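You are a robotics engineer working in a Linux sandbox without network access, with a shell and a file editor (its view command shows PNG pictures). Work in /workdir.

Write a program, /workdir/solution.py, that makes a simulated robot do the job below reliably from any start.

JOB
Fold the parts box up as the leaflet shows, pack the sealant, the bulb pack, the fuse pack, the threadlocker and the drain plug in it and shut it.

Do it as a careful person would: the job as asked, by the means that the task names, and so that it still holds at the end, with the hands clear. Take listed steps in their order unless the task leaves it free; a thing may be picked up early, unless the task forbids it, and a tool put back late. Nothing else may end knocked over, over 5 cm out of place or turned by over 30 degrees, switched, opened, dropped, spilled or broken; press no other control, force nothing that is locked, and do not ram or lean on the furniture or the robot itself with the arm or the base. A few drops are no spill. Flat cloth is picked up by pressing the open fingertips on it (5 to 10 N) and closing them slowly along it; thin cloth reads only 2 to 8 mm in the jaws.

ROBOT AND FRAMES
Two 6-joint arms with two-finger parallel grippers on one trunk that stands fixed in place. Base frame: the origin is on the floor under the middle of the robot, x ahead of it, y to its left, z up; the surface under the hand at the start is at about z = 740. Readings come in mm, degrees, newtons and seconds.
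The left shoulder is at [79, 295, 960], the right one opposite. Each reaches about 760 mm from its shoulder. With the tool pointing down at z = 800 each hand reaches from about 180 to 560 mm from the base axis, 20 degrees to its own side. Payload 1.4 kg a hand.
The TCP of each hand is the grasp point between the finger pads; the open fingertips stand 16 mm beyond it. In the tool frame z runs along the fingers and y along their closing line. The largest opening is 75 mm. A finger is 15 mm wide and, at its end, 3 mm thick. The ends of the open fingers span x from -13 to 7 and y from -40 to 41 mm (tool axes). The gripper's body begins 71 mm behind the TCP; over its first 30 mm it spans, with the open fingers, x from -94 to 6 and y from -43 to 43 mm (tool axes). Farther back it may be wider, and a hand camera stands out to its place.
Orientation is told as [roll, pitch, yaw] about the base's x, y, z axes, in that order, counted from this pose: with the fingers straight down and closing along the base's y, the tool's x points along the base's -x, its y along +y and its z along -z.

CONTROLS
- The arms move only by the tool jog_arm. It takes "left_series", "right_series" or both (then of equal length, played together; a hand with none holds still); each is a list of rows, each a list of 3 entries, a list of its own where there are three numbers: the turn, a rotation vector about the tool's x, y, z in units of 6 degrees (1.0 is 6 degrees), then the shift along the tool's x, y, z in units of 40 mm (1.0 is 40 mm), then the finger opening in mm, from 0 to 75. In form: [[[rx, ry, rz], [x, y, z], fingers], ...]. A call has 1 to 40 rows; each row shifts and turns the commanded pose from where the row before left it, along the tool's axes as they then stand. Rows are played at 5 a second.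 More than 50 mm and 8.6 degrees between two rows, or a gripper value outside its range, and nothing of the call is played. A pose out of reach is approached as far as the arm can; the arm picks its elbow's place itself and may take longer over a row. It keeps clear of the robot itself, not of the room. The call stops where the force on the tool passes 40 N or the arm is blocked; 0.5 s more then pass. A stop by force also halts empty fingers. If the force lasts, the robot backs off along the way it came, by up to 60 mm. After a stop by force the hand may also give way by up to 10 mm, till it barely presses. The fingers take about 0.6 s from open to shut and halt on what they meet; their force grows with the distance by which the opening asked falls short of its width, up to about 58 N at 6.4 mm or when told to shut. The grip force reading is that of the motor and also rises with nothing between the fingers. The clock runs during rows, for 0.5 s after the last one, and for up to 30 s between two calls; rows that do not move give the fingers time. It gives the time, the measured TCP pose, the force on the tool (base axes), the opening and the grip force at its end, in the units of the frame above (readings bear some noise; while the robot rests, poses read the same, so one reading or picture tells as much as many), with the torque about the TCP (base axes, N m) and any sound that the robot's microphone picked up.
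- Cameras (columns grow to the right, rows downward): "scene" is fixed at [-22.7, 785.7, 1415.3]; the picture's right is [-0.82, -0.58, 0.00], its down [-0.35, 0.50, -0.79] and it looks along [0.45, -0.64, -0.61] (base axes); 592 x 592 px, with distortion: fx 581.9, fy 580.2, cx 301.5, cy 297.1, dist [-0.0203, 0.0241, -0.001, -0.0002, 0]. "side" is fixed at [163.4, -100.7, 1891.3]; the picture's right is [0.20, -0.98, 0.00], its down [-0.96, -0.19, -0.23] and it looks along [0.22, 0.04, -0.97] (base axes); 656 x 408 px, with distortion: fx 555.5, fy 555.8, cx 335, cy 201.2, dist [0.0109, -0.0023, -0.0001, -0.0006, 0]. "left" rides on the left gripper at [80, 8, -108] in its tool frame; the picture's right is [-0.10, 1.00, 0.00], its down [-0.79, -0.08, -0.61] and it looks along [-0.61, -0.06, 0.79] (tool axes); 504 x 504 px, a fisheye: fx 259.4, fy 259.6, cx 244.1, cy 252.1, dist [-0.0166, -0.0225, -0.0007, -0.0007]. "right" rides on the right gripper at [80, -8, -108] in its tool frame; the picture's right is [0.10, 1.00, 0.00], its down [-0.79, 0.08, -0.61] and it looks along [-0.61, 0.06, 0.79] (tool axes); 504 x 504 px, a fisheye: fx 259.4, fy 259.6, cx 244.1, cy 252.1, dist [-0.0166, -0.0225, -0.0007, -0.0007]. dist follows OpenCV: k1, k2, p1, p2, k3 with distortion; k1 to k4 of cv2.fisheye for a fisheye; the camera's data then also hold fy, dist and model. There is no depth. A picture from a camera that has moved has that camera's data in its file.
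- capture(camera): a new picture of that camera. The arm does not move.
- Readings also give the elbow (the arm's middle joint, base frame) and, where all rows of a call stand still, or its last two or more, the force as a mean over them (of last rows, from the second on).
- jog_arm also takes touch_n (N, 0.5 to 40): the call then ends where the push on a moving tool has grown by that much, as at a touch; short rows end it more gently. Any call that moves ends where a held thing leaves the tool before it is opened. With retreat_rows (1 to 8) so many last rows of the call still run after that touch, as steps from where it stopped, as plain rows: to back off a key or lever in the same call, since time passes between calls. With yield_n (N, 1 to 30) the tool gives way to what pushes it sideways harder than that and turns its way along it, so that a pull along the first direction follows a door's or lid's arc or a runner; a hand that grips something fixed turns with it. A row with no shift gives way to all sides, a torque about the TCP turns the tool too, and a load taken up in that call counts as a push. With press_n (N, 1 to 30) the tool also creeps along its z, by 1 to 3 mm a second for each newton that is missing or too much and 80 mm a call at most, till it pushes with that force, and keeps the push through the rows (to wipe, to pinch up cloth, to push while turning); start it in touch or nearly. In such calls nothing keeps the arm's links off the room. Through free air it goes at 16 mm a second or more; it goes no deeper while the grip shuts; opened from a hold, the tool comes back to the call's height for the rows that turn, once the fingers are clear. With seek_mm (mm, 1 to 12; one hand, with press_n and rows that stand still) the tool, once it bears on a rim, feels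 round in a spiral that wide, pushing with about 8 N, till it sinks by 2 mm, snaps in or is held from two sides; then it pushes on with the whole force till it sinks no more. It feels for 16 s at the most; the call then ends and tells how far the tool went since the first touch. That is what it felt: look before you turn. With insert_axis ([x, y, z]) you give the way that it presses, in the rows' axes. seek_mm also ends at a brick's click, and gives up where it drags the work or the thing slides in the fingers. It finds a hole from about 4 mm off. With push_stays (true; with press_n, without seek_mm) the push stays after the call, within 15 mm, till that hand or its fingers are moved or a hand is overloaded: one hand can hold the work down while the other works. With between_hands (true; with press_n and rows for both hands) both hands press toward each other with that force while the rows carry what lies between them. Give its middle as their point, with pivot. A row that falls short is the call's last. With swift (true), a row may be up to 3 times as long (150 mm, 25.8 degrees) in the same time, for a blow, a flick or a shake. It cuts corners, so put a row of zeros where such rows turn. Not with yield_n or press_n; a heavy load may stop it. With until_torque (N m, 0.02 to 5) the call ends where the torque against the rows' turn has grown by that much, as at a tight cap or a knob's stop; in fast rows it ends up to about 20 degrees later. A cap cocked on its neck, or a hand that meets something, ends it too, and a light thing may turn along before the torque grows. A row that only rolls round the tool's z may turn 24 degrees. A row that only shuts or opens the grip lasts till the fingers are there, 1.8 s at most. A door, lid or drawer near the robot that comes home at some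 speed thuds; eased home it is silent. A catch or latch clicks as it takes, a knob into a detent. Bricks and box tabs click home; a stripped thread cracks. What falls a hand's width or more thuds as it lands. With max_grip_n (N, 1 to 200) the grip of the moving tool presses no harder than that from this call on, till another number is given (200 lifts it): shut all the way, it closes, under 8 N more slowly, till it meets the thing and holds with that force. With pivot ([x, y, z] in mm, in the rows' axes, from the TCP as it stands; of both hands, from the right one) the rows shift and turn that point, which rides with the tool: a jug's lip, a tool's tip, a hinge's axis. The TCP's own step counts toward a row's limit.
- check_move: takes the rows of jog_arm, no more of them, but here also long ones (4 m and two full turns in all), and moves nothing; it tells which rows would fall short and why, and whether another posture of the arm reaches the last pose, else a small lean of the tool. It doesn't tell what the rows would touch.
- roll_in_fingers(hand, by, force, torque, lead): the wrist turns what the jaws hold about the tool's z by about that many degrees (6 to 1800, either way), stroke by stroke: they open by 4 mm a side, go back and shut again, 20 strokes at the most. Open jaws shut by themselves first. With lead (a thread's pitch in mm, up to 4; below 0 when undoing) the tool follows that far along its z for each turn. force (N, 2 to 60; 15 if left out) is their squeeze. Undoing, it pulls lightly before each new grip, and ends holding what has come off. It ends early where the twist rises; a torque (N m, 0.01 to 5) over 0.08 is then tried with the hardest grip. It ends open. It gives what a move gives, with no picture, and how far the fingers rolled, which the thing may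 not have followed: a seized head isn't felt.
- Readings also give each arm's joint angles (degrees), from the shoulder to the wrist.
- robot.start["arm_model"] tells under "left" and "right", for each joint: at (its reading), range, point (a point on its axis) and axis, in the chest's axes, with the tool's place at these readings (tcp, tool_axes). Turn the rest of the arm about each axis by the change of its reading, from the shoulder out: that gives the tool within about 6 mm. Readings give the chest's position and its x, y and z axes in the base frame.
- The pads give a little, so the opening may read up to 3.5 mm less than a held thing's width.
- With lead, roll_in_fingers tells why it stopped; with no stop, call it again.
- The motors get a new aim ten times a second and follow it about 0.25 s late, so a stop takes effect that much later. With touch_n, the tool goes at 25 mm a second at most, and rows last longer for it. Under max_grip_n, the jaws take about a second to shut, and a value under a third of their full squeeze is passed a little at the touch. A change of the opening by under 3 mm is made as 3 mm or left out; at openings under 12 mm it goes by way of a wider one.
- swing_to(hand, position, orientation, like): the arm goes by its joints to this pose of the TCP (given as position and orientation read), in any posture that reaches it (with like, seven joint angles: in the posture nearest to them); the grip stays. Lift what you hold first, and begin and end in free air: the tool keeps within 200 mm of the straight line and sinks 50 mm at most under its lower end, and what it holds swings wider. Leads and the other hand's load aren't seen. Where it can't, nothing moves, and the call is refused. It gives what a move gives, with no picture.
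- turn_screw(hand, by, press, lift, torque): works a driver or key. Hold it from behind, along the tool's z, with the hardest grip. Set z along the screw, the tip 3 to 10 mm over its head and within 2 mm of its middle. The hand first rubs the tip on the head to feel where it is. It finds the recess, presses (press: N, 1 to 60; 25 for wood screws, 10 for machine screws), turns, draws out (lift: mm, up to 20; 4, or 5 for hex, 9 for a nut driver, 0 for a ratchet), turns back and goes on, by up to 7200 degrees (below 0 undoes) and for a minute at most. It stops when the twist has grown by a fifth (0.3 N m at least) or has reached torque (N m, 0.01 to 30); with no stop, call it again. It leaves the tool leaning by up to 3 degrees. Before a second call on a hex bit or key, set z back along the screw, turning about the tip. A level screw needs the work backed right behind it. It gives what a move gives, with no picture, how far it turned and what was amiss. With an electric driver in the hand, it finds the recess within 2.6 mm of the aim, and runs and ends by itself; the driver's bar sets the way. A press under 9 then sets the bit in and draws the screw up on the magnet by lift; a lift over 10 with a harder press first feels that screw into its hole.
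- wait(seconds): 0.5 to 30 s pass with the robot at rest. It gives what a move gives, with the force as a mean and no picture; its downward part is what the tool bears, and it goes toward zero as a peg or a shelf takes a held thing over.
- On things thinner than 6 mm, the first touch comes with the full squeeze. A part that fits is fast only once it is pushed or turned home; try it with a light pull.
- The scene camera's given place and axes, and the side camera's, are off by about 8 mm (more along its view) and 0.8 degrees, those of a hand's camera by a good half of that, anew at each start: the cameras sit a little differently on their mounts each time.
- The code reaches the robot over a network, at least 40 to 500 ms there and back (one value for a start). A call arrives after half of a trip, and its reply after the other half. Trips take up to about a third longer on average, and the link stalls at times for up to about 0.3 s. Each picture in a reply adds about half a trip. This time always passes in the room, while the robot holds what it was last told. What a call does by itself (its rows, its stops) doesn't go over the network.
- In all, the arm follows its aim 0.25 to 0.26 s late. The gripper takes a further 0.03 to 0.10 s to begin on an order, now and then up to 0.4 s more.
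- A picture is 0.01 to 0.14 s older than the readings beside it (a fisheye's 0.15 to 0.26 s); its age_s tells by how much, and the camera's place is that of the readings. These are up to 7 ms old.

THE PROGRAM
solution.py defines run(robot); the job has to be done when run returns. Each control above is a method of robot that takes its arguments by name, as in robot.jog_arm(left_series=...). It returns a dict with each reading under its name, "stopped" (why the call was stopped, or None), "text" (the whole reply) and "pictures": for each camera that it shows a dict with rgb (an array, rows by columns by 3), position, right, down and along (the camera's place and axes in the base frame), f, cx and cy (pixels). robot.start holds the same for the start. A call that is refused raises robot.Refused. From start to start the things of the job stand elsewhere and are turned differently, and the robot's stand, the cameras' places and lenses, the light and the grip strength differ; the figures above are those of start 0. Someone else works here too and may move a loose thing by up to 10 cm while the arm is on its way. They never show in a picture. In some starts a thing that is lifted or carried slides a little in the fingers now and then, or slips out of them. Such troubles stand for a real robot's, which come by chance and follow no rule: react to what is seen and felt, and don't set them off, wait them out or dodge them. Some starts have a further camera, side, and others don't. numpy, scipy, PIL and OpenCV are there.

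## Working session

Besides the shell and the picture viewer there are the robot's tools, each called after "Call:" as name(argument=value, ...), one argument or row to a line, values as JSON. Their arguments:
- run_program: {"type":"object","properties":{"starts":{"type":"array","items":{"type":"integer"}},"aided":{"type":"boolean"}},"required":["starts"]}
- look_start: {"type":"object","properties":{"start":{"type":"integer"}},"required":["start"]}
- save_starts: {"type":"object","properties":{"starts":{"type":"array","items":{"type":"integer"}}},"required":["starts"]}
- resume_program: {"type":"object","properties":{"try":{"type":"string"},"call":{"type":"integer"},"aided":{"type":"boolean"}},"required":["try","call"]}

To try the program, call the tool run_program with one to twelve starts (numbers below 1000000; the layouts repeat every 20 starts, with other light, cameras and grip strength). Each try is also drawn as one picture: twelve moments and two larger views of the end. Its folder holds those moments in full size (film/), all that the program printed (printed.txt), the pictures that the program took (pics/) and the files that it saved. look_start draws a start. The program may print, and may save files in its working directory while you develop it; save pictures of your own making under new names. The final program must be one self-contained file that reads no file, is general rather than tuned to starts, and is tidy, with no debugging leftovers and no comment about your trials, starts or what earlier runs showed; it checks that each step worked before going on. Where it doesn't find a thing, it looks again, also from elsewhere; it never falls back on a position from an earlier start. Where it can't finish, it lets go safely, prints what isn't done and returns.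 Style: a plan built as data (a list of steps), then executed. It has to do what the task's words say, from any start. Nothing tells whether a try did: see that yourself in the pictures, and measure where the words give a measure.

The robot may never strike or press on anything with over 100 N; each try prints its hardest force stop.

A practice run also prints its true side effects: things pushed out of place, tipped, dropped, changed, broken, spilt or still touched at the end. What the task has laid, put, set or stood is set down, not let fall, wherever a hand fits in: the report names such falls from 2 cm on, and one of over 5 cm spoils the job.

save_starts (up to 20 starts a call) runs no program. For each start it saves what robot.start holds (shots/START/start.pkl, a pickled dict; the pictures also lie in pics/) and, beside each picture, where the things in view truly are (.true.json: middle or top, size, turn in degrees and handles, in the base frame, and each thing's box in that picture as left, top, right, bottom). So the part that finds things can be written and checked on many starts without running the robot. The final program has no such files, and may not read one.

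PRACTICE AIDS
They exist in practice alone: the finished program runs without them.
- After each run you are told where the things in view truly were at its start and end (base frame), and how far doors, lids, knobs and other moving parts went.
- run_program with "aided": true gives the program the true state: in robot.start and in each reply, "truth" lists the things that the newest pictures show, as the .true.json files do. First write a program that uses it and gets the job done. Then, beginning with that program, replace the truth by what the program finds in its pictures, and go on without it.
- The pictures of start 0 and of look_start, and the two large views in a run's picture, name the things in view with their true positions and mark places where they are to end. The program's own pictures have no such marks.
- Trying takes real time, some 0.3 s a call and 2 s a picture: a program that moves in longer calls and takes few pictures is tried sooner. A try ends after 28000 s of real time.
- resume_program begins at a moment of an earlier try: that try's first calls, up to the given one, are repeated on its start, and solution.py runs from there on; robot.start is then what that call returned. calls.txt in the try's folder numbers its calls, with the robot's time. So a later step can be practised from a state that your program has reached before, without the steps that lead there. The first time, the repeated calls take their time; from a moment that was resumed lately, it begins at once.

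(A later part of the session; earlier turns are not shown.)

```bash
cd /workdir; cat src/p6_fold.py
```

```text
# ---------------------------------------------------------------- folding

HEEL = vec(7, 0, 16)                                    # what touches first when the hand leans to its camera's side
SPOTS = {"front": [("inner wall", -165), ("front wall", -110), ("floor", -20)], "back": [("flap", 308), ("lid", 240)]}


class Folder:
    """The hand movements that fold the box. Poses are told in the box's frame."""

    def __init__(self, bench):
        self.bench, self.box, self.hands = bench, bench.box, bench.hands
        names = ("left", "right") if self.box.mirrored else ("right", "left")
        self.front, self.back = (bench.arms[name] for name in names)
        self.arms = {"front": self.front, "back": self.back}
        self.stations = self.choose_stations()
        self.station = self.stations["far"]

    def way(self, pose, opening=None, force=(0, 0, 0), at=fingertip()):
        flip = vec(1, -1, 1) if self.box.mirrored else 1
        return Way(self.box.tool_pose(pose), opening, self.box.pose[:3, :3] @ np.asarray(force, float), at * flip)

    def raise_hand(self, arm, height=70):
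        """Takes off any force, then lifts the fingertips straight up to that height."""
        rise = TABLE + height - apply(arm.aim, fingertip())[2]
        self.bench.move(arm, Way(arm.aim), Way(shifted(arm.aim, Z * max(0, rise))), step=20)

    # ---- bringing the blank to where both hands can work at it

    def choose_stations(self):
        """Where the box is to lie for work on its far and its near side. They differ only where the stand is close."""
        def station(x):
            return (MIRROR if self.box.mirrored else np.eye(4)) @ frame(None, (x, -38, TABLE))

        outline, usual = np.c_[RIM_POINT, np.zeros(len(RIM_POINT))], np.clip(self.bench.table_edge + 104, 374, 390)
        far = next((x for x in np.arange(usual, 330, -2) if self.bench.gap_to_fixtures(carried(outline, station(x))) > 17), 330)
        return {"far": station(far), "near": station(min(usual, far + 28))}

    def astray(self):
        """How far the floor's rim or the lid's lies off its place at the station; sideways it counts half."""
        ends = [(0, -80, 0), (0, 200, 0)]
        return (abs(apply(self.box.pose, ends) - apply(self.station, ends)) * (1, 0.5, 0)).max()

    def at_station(self):
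        return self.astray() < (8 if norm(self.stations["far"] - self.stations["near"]) else 15)

    def pressing(self, arm, spot, z, force=0, opening=24):
        x, y, pitch, turned = spot
        yaw = (90 - turned) * (1 if arm is self.front else -1)
        return self.way(hand_pose((x, y, z), yaw, pitch, at=HEEL), opening, (0, 0, -force), HEEL)

    def spot_to_slide(self, role):
        """Where a hand can press on flat card and reach all the way to the station."""
        arm, frames = self.arms[role], panel_frames(self.box.angles)

        def ease(spot):
            low, high = (self.pressing(arm, spot, z).pose for z in (2, 70))
            poses = [move @ pose for move in (np.eye(4), self.station @ inverse(self.box.pose)) for pose in (low, high)]
            body = arm.balls_at(arm.reach(shifted(low, 12 * Z))[0], 60)[:HAND_BALL_COUNT]
            return min(8, self.box.gap(body) - 3, *(self.bench.leeway(arm, pose, 60) for pose in poses))

        return max(((x, y, pitch, turned) for name, y in SPOTS[role] if apply(frames[name], (0, y, 0))[2] < 4
                    for x in (0, -45, 45) for pitch in (15, 30, 45) for turned in (0, 25, 50, 75, -25)), key=ease)

    def slide_to_station(self, press=10):
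        """Both hands press on the card and slide it over the table."""
        spots = {arm: self.spot_to_slide(role) for role, arm in self.arms.items()}
        for arm, spot in spots.items():
            self.bench.travel(arm, self.pressing(arm, spot, 70, opening=60))
        for heights, step in (([(10, 0)], 20), ([(2, 0), (2, press)], 4)):
            self.hands.move({arm: [self.pressing(arm, spot, *height, None) for height in heights]
                             for arm, spot in spots.items()}, step=step)
        for _ in range(3):
            shift, yaw = (self.station - self.box.pose)[:3, 3], heading(self.station @ inverse(self.box.pose))
            count, paths = int(max(norm(shift) / 7, abs(yaw) / 1.5)) + 1, {}
            for arm in spots:
                poses = [shifted(about(self.box.pose[:3, 3], Z, yaw * share) @ arm.aim, shift * share)
                         for share in np.linspace(0, 1, count + 1)]
                force = press * (0.55 * unit((poses[1] - poses[0])[:3, 3]) - Z)
                paths[arm] = [Way(pose, None, force, HEEL) for pose in poses]
            before = [apply(arm.pose, HEEL) * (1, 1, 0) for arm in spots]
            self.hands.move(paths, step=20, still=1)
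            after = [apply(arm.pose, HEEL) * (1, 1, 0) for arm in spots]
            yaw = math.degrees(math.asin(np.cross(unit(before[1] - before[0]), unit(after[1] - after[0]))[2]))
            self.box.pose = shifted(about(before[0], Z, yaw) @ self.box.pose, after[0] - before[0])
            if self.astray() < 3:
                break
        for arm in spots:
            arm.aim = shifted(arm.pose, 3 * Z)
        self.hands.move({arm: [Way(arm.aim), Way(shifted(arm.aim, 68 * Z))] for arm in spots}, step=20)
        self.bench.measure(self.front, {})

    # ---- holding the box for the other hand

    def press_card(self, arm, x, y, pitch=40):
        """Presses the card on the table with the fingertips."""
        def at_height(z, force=0):
            return self.pressing(arm, (x, y, pitch, 0), z, force)

        self.bench.approach(arm, lambda: at_height(75))
        self.bench.move(arm, at_height(12), step=20)
        self.bench.move(arm, at_height(2), at_height(2, 22), step=4)

    def gripping_front(self, z, opening, force=0):
        return self.way(hand_pose((30, -78, z), 0, 10), opening, (0, 0, -force))

    def grip_front(self, arm):
        """Grips the front wall, so that the box can neither slide nor tip."""
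        self.bench.approach(arm, lambda: self.gripping_front(90, 32))
        self.bench.move(arm, self.gripping_front(28, 32), step=12)
        self.bench.move(arm, self.gripping_front(28, 0), still=4, max_grip_n=35)
        self.bench.move(arm, self.gripping_front(28, 0, 10))

    def ungrip_front(self, arm):
        self.bench.move(arm, self.gripping_front(28, 0), self.gripping_front(28, 32), max_grip_n=200)
        self.bench.move(arm, self.gripping_front(90, 32), step=15)

    def on_front(self, y, z, force=0):
        at = fingertip(1, 14)
        return self.way(hand_pose((40, y, z), 0, 0, 55, at), 14, (0, 0, -force), at)

    def press_front(self, arm):
        """Presses on the front wall's top, with the hand leaning out of the lid's way."""
        self.bench.approach(arm, lambda: self.on_front(-95, 95))
        self.bench.move(arm, self.on_front(-78, 63), step=12)
        self.bench.move(arm, self.on_front(-77.5, 55), self.on_front(-77.5, 55, 18), step=4)

    def free_front(self, arm):
        self.bench.move(arm, self.on_front(-77, 56), self.on_front(-85, 62), self.on_front(-135, 66), step=10)

    # ---- single panels

    def break_crease(self, arm, name, along, yaw, pitch=0, angle=45, reach=None, press=27):
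        """Lifts a flat panel: one fingertip presses behind the crease, the other takes its edge, and the hand rolls."""
        panel = PANELS[name]
        out, axis = panel.outward, fold_axis(name)
        span = (reach or panel.length) + 9
        inner = -np.sign(rz(yaw)[:, 1] @ out)
        point = panel.hinge + abs(axis) * along - 9 * out + Z * (CARD / 2 - 1)

        def rolled(by, opening, height=0, force=0, command=None):
            at = fingertip(inner, opening) + vec(6 * (pitch > 0), 0, 0)
            pose = about(point, axis, by - 3.5) @ hand_pose(point, yaw, pitch, at=at)
            return self.way(shifted(pose, Z * height), opening if command is None else command, -force * (Z + out / 7), at)

        wide, tight = min(75, span + 7), span - 3
        self.bench.approach(arm, lambda: rolled(6, wide, 35))
        self.bench.move(arm, rolled(6, wide, 9), step=20)
        self.bench.move(arm, rolled(4, wide), rolled(0, wide, force=press), step=4)
        self.bench.move(arm, rolled(0, tight, force=press, command=0), still=4, max_grip_n=17)
        self.bench.move(arm, *(rolled(by, tight, force=press, command=0) for by in np.arange(3, angle + 1, 3)), step=12)
        self.bench.move(arm, rolled(angle, tight, force=press, command=wide), rolled(angle, wide), rolled(angle - 10, wide, 50),
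                        step=15, still=2, max_grip_n=200)

    def fold_over(self, arm, name, along, yaw, pitch, peak, press, dwell, roll=0, opening=56):
        """Takes a raised panel by its edge, folds it over as far as `peak` and keeps it pressed there."""
        panel, start = PANELS[name], min(88, self.box.angles[name])
        out, axis, length, radius = panel.outward, fold_axis(name), panel.length, 35
        hinge = panel.hinge + abs(axis) * along
        at = fingertip(np.sign(rz(yaw)[:, 1] @ out), opening) + 6 * X

        def tip(u, z, push=0, toward=90):
            c, s = cos_sin(toward)
            return self.way(hand_pose(hinge + u * out + z * Z, yaw, pitch, roll, at), opening, push * (c * Z - s * out), at)

        def behind(angle, push=0, gap=1.4):
            c, s = cos_sin(angle)
            return tip(radius * c + gap * s, radius * s - gap * c, push, min(160, 1.25 * angle - 22.5))

        def resistance(angle):
            return 5 * min(1, (angle - start + 5) / 55)

        def at_edge(angle):
            c, s = cos_sin(angle)
            below = np.interp(angle, (start, 90), (depth, length - radius))
            return tip(length * c - 9 * max(0, 1 - angle / 70), length * s - below, 0.8 * resistance(angle))

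        edge = length * vec(*cos_sin(start))
        depth = min(edge[1] - 4, length - radius)
        self.bench.approach(arm, lambda: tip(edge[0] + 10, edge[1] + 35))
        self.bench.move(arm, tip(edge[0] + 10, edge[1] - depth), step=15)
        self.bench.move(arm, *map(at_edge, np.arange(start, 90, 8)), behind(90, resistance(90)))
        ways = [behind(angle, resistance(angle)) for angle in (104, 120, 136) if angle <= peak]
        trim = self.hands.track(arm, ways, within=4, step=5)
        if peak > 136:
            self.bench.move(arm, *(behind(136 + (peak - 136) * share, 5 + (press - 5) * share)._replace(trim=trim * (1 - share))
                                   for share in (0.3, 0.6, 1)), step=4, still=2)
        self.hands.robot.wait(seconds=dwell)
        self.bench.move(arm, *(behind(angle, gap=4) for angle in np.arange(peak - 10, 85, -12)),
                        tip(16, radius), tip(16, length + 25), step=14, still=2)

    def fold_ear(self, arm, side, end, peak, dwell, pitch=0):
        """Grips an ear of a standing side and turns it in about its crease, as far as `peak`."""
        s, e = {"far": 1, "near": -1}[side], {"back": 1, "front": -1}[end]
        wall = side + " side"
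        hinge = vec(101.5 * s, 78.2 * e, 35)
        grip = hand_pose(hinge + Y * e * (39 + 5 * s), -90 * s * e, pitch)
        rest = first = self.box.angles[f"{side} {end} ear"]

        def turned(angle, opening, height=0, lean=88):
            pose = about(hinge, Z, s * e * angle) @ grip
            pose = about(apply(pose, fingertip()), Z, s * e * max(0, first - angle)) @ pose
            return self.way(shifted(about(PANELS[wall].hinge, fold_axis(wall), lean - 90) @ pose, Z * height), opening)

        while first < rest + 70 and min(self.bench.leeway(arm, turned(angle, 0).pose, 50) for angle in (rest, first)) < -2:
            first += 3
        wide, lean = min(75, 30 + first - rest), self.box.angles[wall]
        self.bench.approach(arm, lambda: turned(rest, wide, 55, lean))
        self.bench.move(arm, turned(rest, wide, 0, lean), step=15)
        self.bench.move(arm, *(turned(rest + (first - rest) * share, wide * (1 - share) + 13 * share)
                               for share in (0.25, 0.5, 0.75, 1)))
        self.bench.move(arm, turned(first, 0), still=4, max_grip_n=25)
        self.bench.move(arm, *(turned(angle, 0) for angle in np.linspace(first, peak, 20)[1:]),
                        step=10, rotation=8, still=5 * dwell)
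        self.bench.move(arm, *(turned(angle, 0) for angle in np.linspace(peak, 86, 9)[1:]), turned(86, 0, lean=95),
                        step=10, rotation=8.2)
        self.bench.move(arm, turned(86, 26, lean=95), still=1, max_grip_n=200)
        self.bench.move(arm, turned(86, 26, 55, 95), step=20, still=2)

    # ---- the double front wall

    @staticmethod
    def on_inner_wall(wall, curl, along):
        """A point on the inner wall's outer face, `along` from its crease."""
        top = np.interp(curl, (0, 40, 150, 180), (0, 10, 20, 65))
        angles = dict.fromkeys(HINGED, 0) | {"front wall": wall, "wall top": top, "inner wall": curl - top}
        return apply(panel_frames(angles)["inner wall"], (0, -141.3 - along, 0))

    def raise_front(self, arm, x=-5, pitch=30):
        """Scoops under the inner wall's edge, grips it, curls it over and raises the front wall with it."""
        def scoop(point, force=(0, 0, 0)):
            at = fingertip(-1, 32) + 6 * X
            return self.way(about(point, X, 45) @ hand_pose(point + x * X, 0, pitch, 0, at), 32, force, at)

        def held(wall, curl, opening=0, drawn=0, force=(0, 0, 0)):
            point = self.on_inner_wall(wall, curl, 22 + drawn) + x * X
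            pose = hand_pose(point, 0, pitch, 0, fingertip(-1, CARD) + 6 * X)
            return self.way(about(point, X, 90 - wall - curl) @ pose, opening, force)

        self.bench.approach(arm, lambda: scoop(vec(0, -206, 40)))
        edge = self.on_inner_wall(self.box.angles["front wall"], self.box.curl, 50.9)
        self.bench.move(arm, scoop(vec(0, -206, 14)), step=15)
        self.bench.move(arm, scoop(vec(0, -206, 6)), scoop(vec(0, edge[1] + 12, 6)),
                        scoop(self.on_inner_wall(8, 37, 22), (0, 2, 2)), held(8, 37, 13), step=5)
        self.bench.move(arm, held(8, 37), still=4, max_grip_n=40)
        path = [held(8 + 82 * share, 37 + 3 * share, force=(0, 2 + 2 * share, -2.5)) for share in np.linspace(0, 1, 16)[1:]]
        self.bench.move(arm, *path, step=10, rotation=7.5, still=1)
        self.hands.track(arm, path[-1:], within=4, still=10)
        self.bench.move(arm, held(70, 34), held(52, 26), step=10, rotation=7.5)
        self.bench.move(arm, held(52, 26, 22), held(52, 26, 22, 55), step=15, max_grip_n=200, still=2)

    def roll_front(self, arm, along=32):
        """One fingertip turns the inner wall down over the ears; then both fingers squeeze it home."""
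        def prongs(point, roll, opening, force=(0, 0)):
            at = fingertip(1, opening)
            return self.way(hand_pose(point, 0, 0, roll, at), opening, (0, *force), at)

        def pushing(facing):
            wall = np.interp(facing, (first, max(160, first + 50)), (rest, 91))
            roll, inward, down = (np.interp(facing, (140, 160, 180, 215, 245), values) for values in (
                (45, 42, 28, 5, 0), (3, 5, 5, 4, 2), (1, 2, 3, 4, 3)))
            point = self.on_inner_wall(wall, facing - wall, along + np.interp(facing, (200, 245), (0, 6)))
            outside = -83.5 - 48 * cos_sin(wall)[0] - 20 * (facing < 135)
            return prongs(point, roll, min(75, (point[1] - outside) / cos_sin(roll)[0]), (inward, -down))

        rest = self.box.angles["front wall"]
        first = rest + self.box.curl
        touch = self.on_inner_wall(rest, first - rest, along)
        self.bench.approach(arm, lambda: prongs(touch + vec(0, -45, 25), 45, 50))
        self.bench.move(arm, prongs(touch + vec(0, -14, 2), 45, 50), step=15)
        self.hands.track(arm, map(pushing, np.arange(245, first + 5, -17)[::-1]), step=6, times=2, within=4)
        self.bench.move(arm, prongs((0, -55, 20), 0, 36, (-1, -3)), prongs((0, -52, 12), -3, 38, (0, -3)),
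                        prongs((0, -51, 5), -5, 40, (0, -5)), step=4, still=1)
        self.hook_tabs(arm)

    def hook_tabs(self, arm):
        """Squeezes the inner wall upright at its foot, then rolls the hand, which shears the tabs down into their slots."""
        def squeezing(roll, opening, down, height=7, command=0):
            at = fingertip(-1, opening)
            pose = about(vec(0, -83, 53), X, min(0, roll + 5)) @ hand_pose((0, -83, height), 0, 0, max(roll, -5), at)
            return self.way(pose, command, (0, 0, -down), at)

        self.bench.move(arm, squeezing(-5, 26, 3), still=4, max_grip_n=25)
        self.bench.move(arm, squeezing(-5, 16, 2), still=4, max_grip_n=200)
        self.bench.move(arm, squeezing(-3, 10, 4, 9), still=1, max_grip_n=12)
        for roll in (-10, -15, -20):
            self.bench.move(arm, squeezing(roll, 10 - 0.6 * (roll + 5), 7, 9), rotation=3, still=1)
        self.bench.move(arm, squeezing(-20, 25, 0, 11, 34), squeezing(0, 15, 0, 14, 50), max_grip_n=200)
        self.bench.move(arm, squeezing(0, 15, 0, 85, 50), step=20, still=2)

    def press_tabs(self, arm, press=24):
        """Presses on the wall's top until the tabs click home."""
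        def on_top(z, force=0):
            return self.way(hand_pose((0, -78, z), 90), 20, (0, 0, -force))

        self.bench.approach(arm, lambda: on_top(85))
        self.bench.move(arm, on_top(60), step=10)
        self.bench.move(arm, on_top(55), on_top(55, press), step=4, still=2)
        self.bench.move(arm, on_top(55), on_top(85), step=12, still=2)

    # ---- the lid

    @staticmethod
    def on_lid(name, along, depth, wall, lid, flap=0, x=0):
        """A point of the lid or the flap at these angles: `along` from its crease and `depth` from its outer face."""
        angles = dict.fromkeys(HINGED, 0) | {"back wall": wall, "lid": lid, "flap": flap}
        return apply(panel_frames(angles)[name], (x, PANELS[name].hinge[1] + along, depth))

    def lift_lid(self, arm, wall=55, pitch=35):
        """Grips the flap and lifts the lid and the back wall with it."""
        rest = self.box.angles["flap"]

        def held(angle, flap, opening=0, drawn=0):
            point = self.on_lid("flap", 24 + drawn, CARD / 2, angle, 0, flap)
            return self.way(about(point, X, angle + flap - 90) @ hand_pose(point, 0, pitch), opening)

        self.bench.approach(arm, lambda: held(0, rest, 30, 50))
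        self.bench.move(arm, held(0, rest, 30), step=12)
        self.bench.move(arm, held(0, rest), still=4, max_grip_n=25)
        self.bench.move(arm, *(held(angle, min(rest, 138 - angle)) for angle in np.linspace(0, wall, 12)[1:]), step=14, still=10)
        self.bench.move(arm, *(held(angle, min(rest, 138 - angle)) for angle in np.linspace(wall, 18, 5)[1:]), step=20)
        self.bench.move(arm, held(18, rest, 36), held(18, rest, 36, 55), step=15, max_grip_n=200, still=2)

    def pushing_lid(self, wall, lid, along=132, gap=0, force=0, pitch=10, x=0):
        point = self.on_lid("lid", along, -gap, wall, lid, x=x)
        roll = np.interp(wall + lid, (90, 170), (-52, -40))
        c, s = cos_sin(wall + lid)
        return self.way(about(point, X, roll) @ hand_pose(point, 0, pitch), 14, force * vec(0, -s, c))

    def raise_back(self, arm):
        """Reaches under the lifted lid, pushes the back wall upright, bends the lid a little and eases off again."""
        self.bench.travel(arm, self.pushing_lid(14, 0, 205))
        self.bench.move(arm, self.pushing_lid(5, 0, 185), self.pushing_lid(5, 0), step=12)
        self.bench.move(arm, *(self.pushing_lid(wall, 0, 132, 4, 1.5) for wall in np.linspace(10, 90, 12)), step=14)
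        self.bench.move(arm, *(self.pushing_lid(91, lid, 132, 3, 1.5) for lid in np.linspace(0, 25, 5)[1:]), step=14, still=10)
        self.bench.move(arm, self.pushing_lid(90, 10, 132, 5), *(self.pushing_lid(wall, 10, 132, 15) for wall in (80, 65, 50, 38)),
                        step=15, still=2)

    def on_top_of_lid(self, lid, reach, roll, opening, force=0, gap=0, wall=88):
        """One fingertip on the lid, `reach` from its front edge."""
        at = fingertip(1, opening)
        point = self.on_lid("lid", PANELS["lid"].length - reach, -gap, wall, lid, x=-15)
        return self.way(hand_pose(point, 0, 18, roll, at), opening, (0, 0, -force), at)

    def on_corner(self, lid, flap, reach, force=(0, 0), low=27, wall=88):
        """One fingertip on the lid, `reach` from its front edge, and the other on the flap."""
        upper = self.on_lid("lid", PANELS["lid"].length - reach, 0, wall, lid)
        line = upper - self.on_lid("flap", low, 0, wall, lid, flap)
        way = self.on_top_of_lid(lid, reach, math.degrees(math.atan2(line[2], line[1])), norm(line), wall=wall)
        return way._replace(force=self.box.pose[:3, :3] @ (0, *force))

    def shut_lid(self, arm):
        """Pushes the lid over, bends the flap in with the other finger and tucks it behind the front wall."""
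        start, bent = self.box.angles["back wall"], min(40, self.box.angles["lid"])
        self.bench.approach(arm, lambda: self.pushing_lid(start - 3, bent, 132, 22))
        self.bench.move(arm, *(self.pushing_lid(wall, bent, 122, 4, 1, 14, -10) for wall in np.linspace(start, 90, 6)), step=14)
        self.bench.move(arm, *(self.pushing_lid(90, lid, 122, 3, 1, 18, -15) for lid in np.linspace(bent, 44, 6)[1:]), step=14)
        trim = self.hands.track(arm, [self.on_top_of_lid(50, 34, -44, 60), self.on_top_of_lid(50, 38, -22, 60),
                                      self.on_corner(50, 68, 40, low=30)], within=3, step=6)
        tuck = [self.on_corner(*place, (5, -1)) for place in ((56, 106, 46), (64, 106, 54), (71, 106, 64), (78, 103, 70))]
        trim = self.hands.track(arm, [self.on_corner(52, 88, 42, (3, -1), 29), *tuck], within=3, trim=trim, step=5)
        self.hands.track(arm, [self.on_top_of_lid(79, 70, -18, 75, 2)], within=3, trim=trim, step=5, rotation=4)
        self.bench.move(arm, self.on_top_of_lid(85, 70, -18, 75, 6), self.on_top_of_lid(92, 70, -18, 75, 12), step=5, still=5)
        self.bench.move(arm, self.on_top_of_lid(92, 70, -18, 75), self.on_top_of_lid(92, 70, -18, 75, gap=90), step=10, still=2)

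    def stand_clear(self, arm):
        """Leaves the box to itself for a while."""
        self.bench.look_down_on_box(arm)
        self.hands.robot.wait(seconds=8)
```

```bash
cd /workdir; cat src/p7_pack.py src/p8_plan.py
```

```text
# ---------------------------------------------------------------- moving the things

# Each thing's place on the box's floor: x, y and the way its length points.
SLOTS = {"sealant": (-13, 53, 0), "bulb pack": (-1, -21, 90), "fuse pack": (-56, -17, 0),
         "threadlocker": (51, 5, 90), "drain plug": (-50, 21, 90)}
WORK_ROOM = corners_of((-190, -310, 0), (190, 430, 0))  # what the hands need round the box, in its frame
PAD = vec(-1, 0, 8)
LIFT, USUAL_PITCH = 34, 18
Carry = namedtuple("Carry", "arm pitch roll pick place")


class Packer:
    """Picks the things up and sets them down, out of the way or in the box."""

    def __init__(self, bench, station):
        self.bench, self.box, self.things, self.station = bench, bench.box, bench.things, station

    def slot(self, name):
        x, y, yaw = SLOTS[name]
        return self.box.tool_pose(frame(rz(yaw), (x, y, CARD)))

    def in_box(self, pose):
        return (abs(apply(inverse(self.box.pose), pose[:3, 3])[:2]) < (99, 78)).all()

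    def above(self, pose):
        """How high a thing is lifted from there."""
        return 2 * LIFT if self.in_box(pose) else LIFT

    def opening(self, name, pose):
        return KINDS[name].width + (9 if self.in_box(pose) else 24)

    # ---- choosing how to hold a thing

    def grip(self, arm, name, pose, pitch, roll):
        """The hand's pose on a thing, from the side that leaves it the most room, and how much that is."""
        kind, opening = KINDS[name], self.opening(name, pose)
        c, s = cos_sin(pitch)
        height = 3.5 + 8 * c + 7 * abs(s) + abs(cos_sin(roll)[1]) * opening / 2

        def ease(hand):
            least = min(self.bench.leeway(arm, shifted(hand, rise * Z), opening) for rise in (0, self.above(pose) + 15))
            if least < -20:
                return least
            balls = arm.balls_at(arm.reach(hand)[0], opening)
            gap = min(self.box.gap(balls[:HAND_BALL_COUNT]), self.bench.gap_to_things(balls[:HAND_BALL_COUNT], name))
            return min(least, 2 * gap + 2, gap_to_balls(balls, self.bench.hands.other(arm).balls()) - 25)

        yaws = range(0, 360, 180 if kind.length > kind.width else 30)
        return max(((ease(hand), hand) for hand in (pose @ hand_pose(height * Z, yaw, pitch, roll, PAD) for yaw in yaws)),
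                   key=lambda grip: grip[0])

    def picks(self, name):
        """All ways to pick a thing up: what each costs, the room it leaves, and the beginning of a carry."""
        picks = []
        for arm in self.bench.arms.values():
            for pitch in range(-12, 55, 6):
                for roll in (0, -8, 8):
                    ease, hand = self.grip(arm, name, self.things[name], pitch, roll)
                    cost = abs(pitch - USUAL_PITCH) / 12 + abs(roll) / 2 + (arm.side * hand[1, 3] < 0)
                    picks.append((cost, ease, Carry(arm, pitch, roll, hand, None)))
        return [pick for pick in picks if pick[1] > 0]

    def best_carry(self, name, picks, goal):
        """The best of the picks with which the thing can also be set down at the goal, or None."""
        best, chosen = -np.inf, None
        for cost, ease, carry in sorted(picks, key=lambda pick: pick[0]):
            if min(8, ease) - cost > best:
                there, hand = self.grip(carry.arm, name, goal, carry.pitch, carry.roll)
                if there > 0 and min(8, ease, there) - cost > best:
                    best, chosen = min(8, ease, there) - cost, carry._replace(place=hand)
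        return chosen

    def gap_to_work(self, name, pose):
        """How far a thing lies from where the blank is, will be slid and will be folded."""
        blank = apply(self.box.pose, RIM_POINT * 1.06)
        hull = cv2.convexHull(np.float32(np.vstack([blank, apply(self.station, WORK_ROOM)])[:, :2]))
        corners = apply(pose, corners_of(*thing_block(name, pose)[:2]))
        return min(-cv2.pointPolygonTest(hull, tuple(corner[:2]), True) for corner in corners)

    def balls_of(self, name, pose):
        low, high, _ = thing_block(name, pose)
        ends = [vec(max(0, high[0] - 11), y, 0) for y in (11 - high[1], high[1] - 11)]
        return carried(np.vstack([beads(end * (-1, 1, 1) + 11 * Z, end + 11 * Z, 5, 11) for end in ends]), pose)

    def parking_places(self, name):
        """Free places off the work, handy to pick from, the nearest first."""
        here = self.things[name][:3, 3]
        points = [vec(x, y * side, TABLE) for x in range(int(max(290, self.bench.table_edge + 65)), 570, 15)
                  for y in range(340, 506, 15) for side in (1, -1)]
        for point in sorted(points, key=lambda point: norm(point - here)):
            arm = self.bench.arms["left" if point[1] > 0 else "right"]
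            for yaw in (0, 25 * arm.side):
                pose = frame(rz(yaw), point)
                balls = self.balls_of(name, pose)
                if (self.gap_to_work(name, pose) > 8 and self.bench.gap_to_things(balls, name) > 26
                        and self.bench.gap_to_fixtures(balls) > 40 and self.grip(arm, name, pose, USUAL_PITCH, 0)[0] > 6):
                    yield pose

    # ---- doing it

    def look_for(self, arm, name):
        """Finds a thing again: from where the hand is, from higher up, and then from all round."""
        bench, here = self.bench, self.things[name][:3, 3]
        near = Grid(here[:2] - 150, here[:2] + 150, 2.5)
        views = [view_of(bench.shoot(arm))]
        if bench.spot(name, views, near):
            return
        bench.go_to(arm, np.clip(here[0] - 30, 300, 420), np.clip(here[1] * arm.side, 60, 460), 190, 0, 25, 0)
        views.append(view_of(bench.shoot(arm)))
        if not (bench.spot(name, views[1:], near) or bench.spot(name, high_views(bench.tour(SECOND_TOUR)), FAR_TABLE)):
            raise Trouble(f"the {name} is not to be seen")

    def go_over(self, arm, name, hand):
        """Brings the hand over the thing and looks. Gives how the thing lies off the place where it was thought to be."""
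        known = self.things[name]
        self.bench.go_to(self.bench.hands.other(arm), *PARKED)
        over = shifted(hand, (self.above(known) + 15) * Z)
        self.bench.travel(arm, Way(over, self.opening(name, known) + 12), still=2)
        self.look_for(arm, name)
        yaw = wrapped(heading(self.things[name]) - heading(known), 180) * (KINDS[name].length > KINDS[name].width)
        self.things[name] = frame(rz(yaw) @ known[:3, :3], self.things[name][:3, 3])
        if norm(over - arm.aim) > 1 or norm(self.things[name] - known) > 12 or abs(yaw) > 12:
            return None
        return self.things[name] @ inverse(known) @ hand

    def carry(self, name, carry, goal):
        """Takes the thing to the goal. Tells whether it did: it may not have been where it was thought to be."""
        bench, arm, kind = self.bench, carry.arm, KINDS[name]
        pick = self.go_over(arm, name, carry.pick)
        if pick is None:
            return False
        start, wide = self.things[name], self.opening(name, self.things[name])
        trim = bench.hands.track(arm, [Way(shifted(pick, 24 * Z), wide)], step=15, times=2, within=2)
        bench.move(arm, Way(pick, trim=trim / 2), step=8)
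        bench.move(arm, Way(pick, 0, trim=trim / 2), still=4, max_grip_n=10)
        self.check_grip(arm, name)
        arm.load = carried(self.balls_of(name, self.things.pop(name)), inverse(pick))
        try:
            bench.move(arm, Way(shifted(pick, self.above(start) * Z)), step=10)
            bench.travel(arm, Way(shifted(carry.place, self.above(goal) * Z)), step=25)
            self.check_grip(arm, name)
            bench.move(arm, Way(shifted(carry.place, 20 * Z)), step=10)
            bench.move(arm, Way(carry.place, force=-1.5 * Z), step=5, still=1)
        finally:
            where = arm.pose @ inverse(pick) @ start
            self.things[name] = frame(rz(heading(where)), (*where[:2, 3], TABLE + CARD * self.in_box(where)))
        arm.load = NO_BALLS
        bench.move(arm, Way(carry.place, self.opening(name, goal)), still=2, max_grip_n=200)
        bench.move(arm, Way(shifted(carry.place, (self.above(goal) + 15) * Z)), step=15, still=2)
        return True

    @staticmethod
    def check_grip(arm, name):
        if not -9 < arm.width - KINDS[name].width < 4:
            raise Trouble(f"the {name} is not rightly in the fingers")

    def draw_nearer(self, name, far=60):
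        """Presses on a thing that can't be gripped where it lies and slides it toward the arm."""
        pose, bench = self.things[name], self.bench
        arm = bench.arms["left" if pose[1, 3] > 0 else "right"]
        out = pose[:2, 3] - (60, 300 * arm.side)
        yaw, top = math.degrees(math.atan2(out[1], out[0])), pose[:3, 3] + KINDS[name].height * Z

        def ease(hand):
            return min(8, *(bench.leeway(arm, shifted(hand, rise * Z), 14) for rise in (0, self.above(pose) + 15)))

        def room(shift):
            balls = np.vstack([self.balls_of(name, shifted(pose, shift * share + 8 * Z)) for share in (0.3, 0.6, 1)])
            return min(12, bench.gap_to_things(balls, name), bench.gap_to_fixtures(balls), 3 * self.box.gap(balls),
                       12 + ease(shifted(hand, shift)), balls[:, 0].min() - bench.table_edge, 560 - abs(balls[:, 1]).max())

        hand = max((hand_pose(top, yaw + aside, pitch, at=HEEL) for aside in (0, -30, 30) for pitch in range(18, 67, 6)), key=ease)
        shift = max((rz(yaw + aside) @ X * -far for aside in (0, 25, -25, 50, -50, 90, -90, 135, -135, 180)), key=room)
        hand = self.go_over(arm, name, hand)
        if hand is not None:
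            bench.move(arm, Way(shifted(hand, 10 * Z), 10), step=15)
            bench.move(arm, Way(hand), Way(hand, None, -6 * Z, HEEL), step=4)
            bench.move(arm, Way(shifted(hand, shift), None, 3 * unit(shift) - 6 * Z, HEEL), step=6)
            bench.move(arm, Way(arm.aim), Way(shifted(arm.aim, 40 * Z)), step=12, still=2)
            self.things[name] = shifted(self.things[name], shift)
            self.look_for(arm, name)

    def set_aside(self, name, picks):
        """Brings a thing a step nearer to a handy place."""
        for _, place in zip(range(12 * bool(picks)), self.parking_places(name)):
            if carry := self.best_carry(name, picks, place):
                if self.carry(name, carry, place):
                    self.look_for(carry.arm, name)
                return
        self.draw_nearer(name)

    def in_the_way(self):
        return [name for name, pose in self.things.items() if not self.in_box(pose) and self.gap_to_work(name, pose) < 0]

    def make_room(self):
        """Sets aside what lies in the way of the folding."""
        for _ in range(12):
            options = [(name, self.picks(name)) for name in self.in_the_way()]
            if options:
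                self.set_aside(*max(options, key=lambda option: len(option[1])))

    def pack(self, name):
        for _ in range(6):
            picks = self.picks(name)
            carry = self.best_carry(name, picks, self.slot(name))
            if not carry:
                self.set_aside(name, picks)
            elif self.carry(name, carry, self.slot(name)):
                self.bench.measure(carry.arm, {})
                return


# ---------------------------------------------------------------- the plan

# How the idle hand holds the box: what takes hold, what lets go, and the arguments of the former.
Hold = namedtuple("Hold", "take free how")
GRIPPING_FRONT = Hold(Folder.grip_front, Folder.ungrip_front, ())
PRESSING_FRONT = Hold(Folder.press_front, Folder.free_front, ())
ON_FLOOR, ON_FRONT_WALL, ON_LID, BESIDE_WINGS, BESIDE_FLAP = (
    Hold(Folder.press_card, Folder.raise_hand, spot) for spot in ((0, 60), (-15, -124, 45), (0, 235), (0, 135, 30), (0, 158, 38)))

# A step of folding: `spans` bounds the creases that are measured after it, `least` has the angles that they
# must then have kept, `station` names where the box is to lie, and `back` is how many steps to go back on a failure.
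Fold = namedtuple("Fold", "title action hand how hold spans least station back", defaults=(None, 0))
Chore = namedtuple("Chore", "title action how", defaults=((),))


def crack(hand, name, **how):
    return Fold(f"break the crease of the {name}", Folder.break_crease, hand, dict(how, name=name), None,
                {name: (-2, 50)}, {name: 10}, "near" if "near" in name else "far")


def side(end, **how):
    name, ears = f"{end} side", {f"{end} {which} ear": (-70, 10) for which in ("front", "back")}
    how = dict(name=name, along=-55, yaw=90, pitch=38, peak=156, press=21, dwell=15, **how)
    return Fold(f"fold up the {name}", Folder.fold_over, "front", how, ON_FLOOR, {name: (5, 125)} | ears, {name: 86}, end)


def ear(hand, end, hold, peak, pitch=0):
    name = f"{end} {hand} ear"
    return Fold(f"turn in the {name}", Folder.fold_ear, hand, dict(side=end, end=hand, peak=peak, dwell=3, pitch=pitch), hold,
                {name: (-60, 120), f"{end} side": (70, 115)}, {name: 78})


def wing(end, **how):
    name = f"{end} wing"
    how = dict(name=name, along=25, yaw=-90, pitch=38, peak=162, press=15, dwell=1, **how)
    return Fold(f"fold up the {name}", Folder.fold_over, "back", how, BESIDE_WINGS, {name: (5, 130)}, {name: 90}, end)


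ROLLED = {"front wall": (20, 100), "wall top": (0, 100), "inner wall": (0, 100)}
SHUT = {"back wall": (20, 100), "lid": (0, 105)}
PLAN = [
    Chore("look round", "look_round"),
    Chore("make room and bring the blank near", "settle"),
    Fold("break the crease of the inner wall", Folder.break_crease, "front",
         dict(name="wall top", along=-20, yaw=0, pitch=15, reach=57.8, angle=54), None, {"wall top": (-2, 50)}, {"curl": 10}),
    crack("front", "far side", along=-60, yaw=90, pitch=15),
    crack("back", "far wing", along=10, yaw=-90),
    crack("back", "flap", along=0, yaw=0),
    side("far"),
    crack("back", "near wing", along=10, yaw=-90, angle=42),
    crack("front", "near side", along=-60, yaw=90, angle=42),
    side("near", opening=74, roll=3),
    ear("back", "far", ON_FRONT_WALL, 156, 15),
    ear("back", "near", ON_FRONT_WALL, 156),
    ear("front", "far", ON_LID, 152, 10),
    ear("front", "near", ON_LID, 152),
    Fold("raise the front wall", Folder.raise_front, "front", {}, ON_LID,
         {"front wall": (0, 80), "inner wall": (-10, 45)}, {"front wall": 35}),
    Fold("roll the inner wall over the ears", Folder.roll_front, "front", {}, ON_LID, ROLLED, {"front wall": 80, "curl": 160}),
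    Fold("press the tabs home", Folder.press_tabs, "front", {}, ON_LID, ROLLED, {"front wall": 80, "curl": 160}, back=1),
    wing("near", opening=66),
    wing("far"),
    Fold("fold up the flap", Folder.fold_over, "back",
         dict(name="flap", along=0, yaw=0, pitch=15, peak=120, press=18, dwell=1, roll=-25, opening=30), BESIDE_FLAP,
         {"flap": (5, 110)}, {"flap": 55}),
    *(Chore(f"pack the {name}", "pack", (name,)) for name in KINDS),
    Fold("lift the lid", Folder.lift_lid, "back", {}, GRIPPING_FRONT, {"back wall": (0, 45), "lid": (-15, 20)}, {"back wall": 7}),
    Fold("fold up the back wall", Folder.raise_back, "back", {}, GRIPPING_FRONT,
         {"back wall": (5, 85), "lid": (-10, 40)}, {"back wall": 28}),
    Fold("shut the lid", Folder.shut_lid, "back", {}, PRESSING_FRONT, SHUT, {"back wall": 82, "lid": 84}),
    Fold("see that it stays shut", Folder.stand_clear, "back", {}, None, SHUT, {"back wall": 82, "lid": 84}, back=1),
]


class Job:
    """Works through a plan; each step is checked, and tried again if it did not do."""

    def __init__(self, robot):
        self.bench = Bench(robot)
        self.folder = self.packer = None
        self.holder, self.hold = None, None

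    def look_round(self):
        self.bench.survey()
        self.folder = Folder(self.bench)
        self.packer = Packer(self.bench, self.folder.stations["near"])

    def settle(self):
        """Brings the box to its station."""
        self.let_go()
        self.packer.make_room()
        for _ in range(3):
            if self.folder.astray() > 5:
                self.folder.slide_to_station()
        if self.folder.astray() > 15:
            raise Trouble("the box does not come to its place")

    def pack(self, name):
        self.let_go()
        self.packer.pack(name)

    def let_go(self):
        holder, hold = self.holder, self.hold
        self.holder, self.hold = None, None
        if hold:
            hold.free(self.folder, holder)

    def fold(self, step):
        arm = self.folder.arms[step.hand]
        idle = self.bench.hands.other(arm)
        self.folder.station = self.folder.stations.get(step.station, self.folder.station)
        if self.folder.astray() > 30 or step.station and not self.folder.at_station():
            self.settle()
        if (self.holder, self.hold) != (idle, step.hold):
            self.let_go()
            self.bench.go_to(arm if step.hold else idle, *PARKED)
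            if step.hold:
                step.hold.take(self.folder, idle, *step.hold.how)
                self.holder, self.hold = idle, step.hold
        step.action(self.folder, arm, **step.how)

    def recover(self):
        """Frees both hands after something has gone wrong."""
        for arm in sorted(self.bench.arms.values(), key=lambda arm: arm is self.holder):
            try:
                self.let_go() if arm is self.holder else self.bench.back_off(arm)
            except Trouble as trouble:
                print(f"The {arm.name} hand is not free yet: {trouble}.")

    def attempt(self, step):
        """Tries a step once and tells whether it is done."""
        try:
            self.fold(step) if isinstance(step, Fold) else getattr(self, step.action)(*step.how)
        except Trouble as trouble:
            print(f"While trying to {step.title}: {trouble}.")
            self.recover()
            if isinstance(step, Chore):
                return False
        return isinstance(step, Chore) or self.has_kept(step)

    def has_kept(self, step):
        try:
            self.bench.measure(self.folder.arms[step.hand], step.spans)
        except Trouble as trouble:
            print(f"After trying to {step.title}: {trouble}.")
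            return False
        angles = self.bench.box.angles | {"curl": self.bench.box.curl}
        return all(angles[name] >= least for name, least in step.least.items())

    def work(self, plan, index=0):
        """Gives the steps that could not be done."""
        failures = [0] * len(plan)
        while index < len(plan) and failures[index] < 4:
            if self.attempt(plan[index]):
                index += 1
            else:
                failures[index] += 1
                index -= getattr(plan[index], "back", 0) * (failures[index] < 4)
        return plan[index:]

    def finish(self):
        self.recover()
        for arm in self.bench.arms.values():
            try:
                self.bench.go_to(arm, *PARKED)
            except Trouble as trouble:
                print(f"The {arm.name} hand stays where it is: {trouble}.")


def run(robot):
    job = Job(robot)
    left = job.work(PLAN)
    job.finish()
    print("Not done: " + "; ".join(step.title for step in left) if left else "The box is folded, packed and shut.")
```

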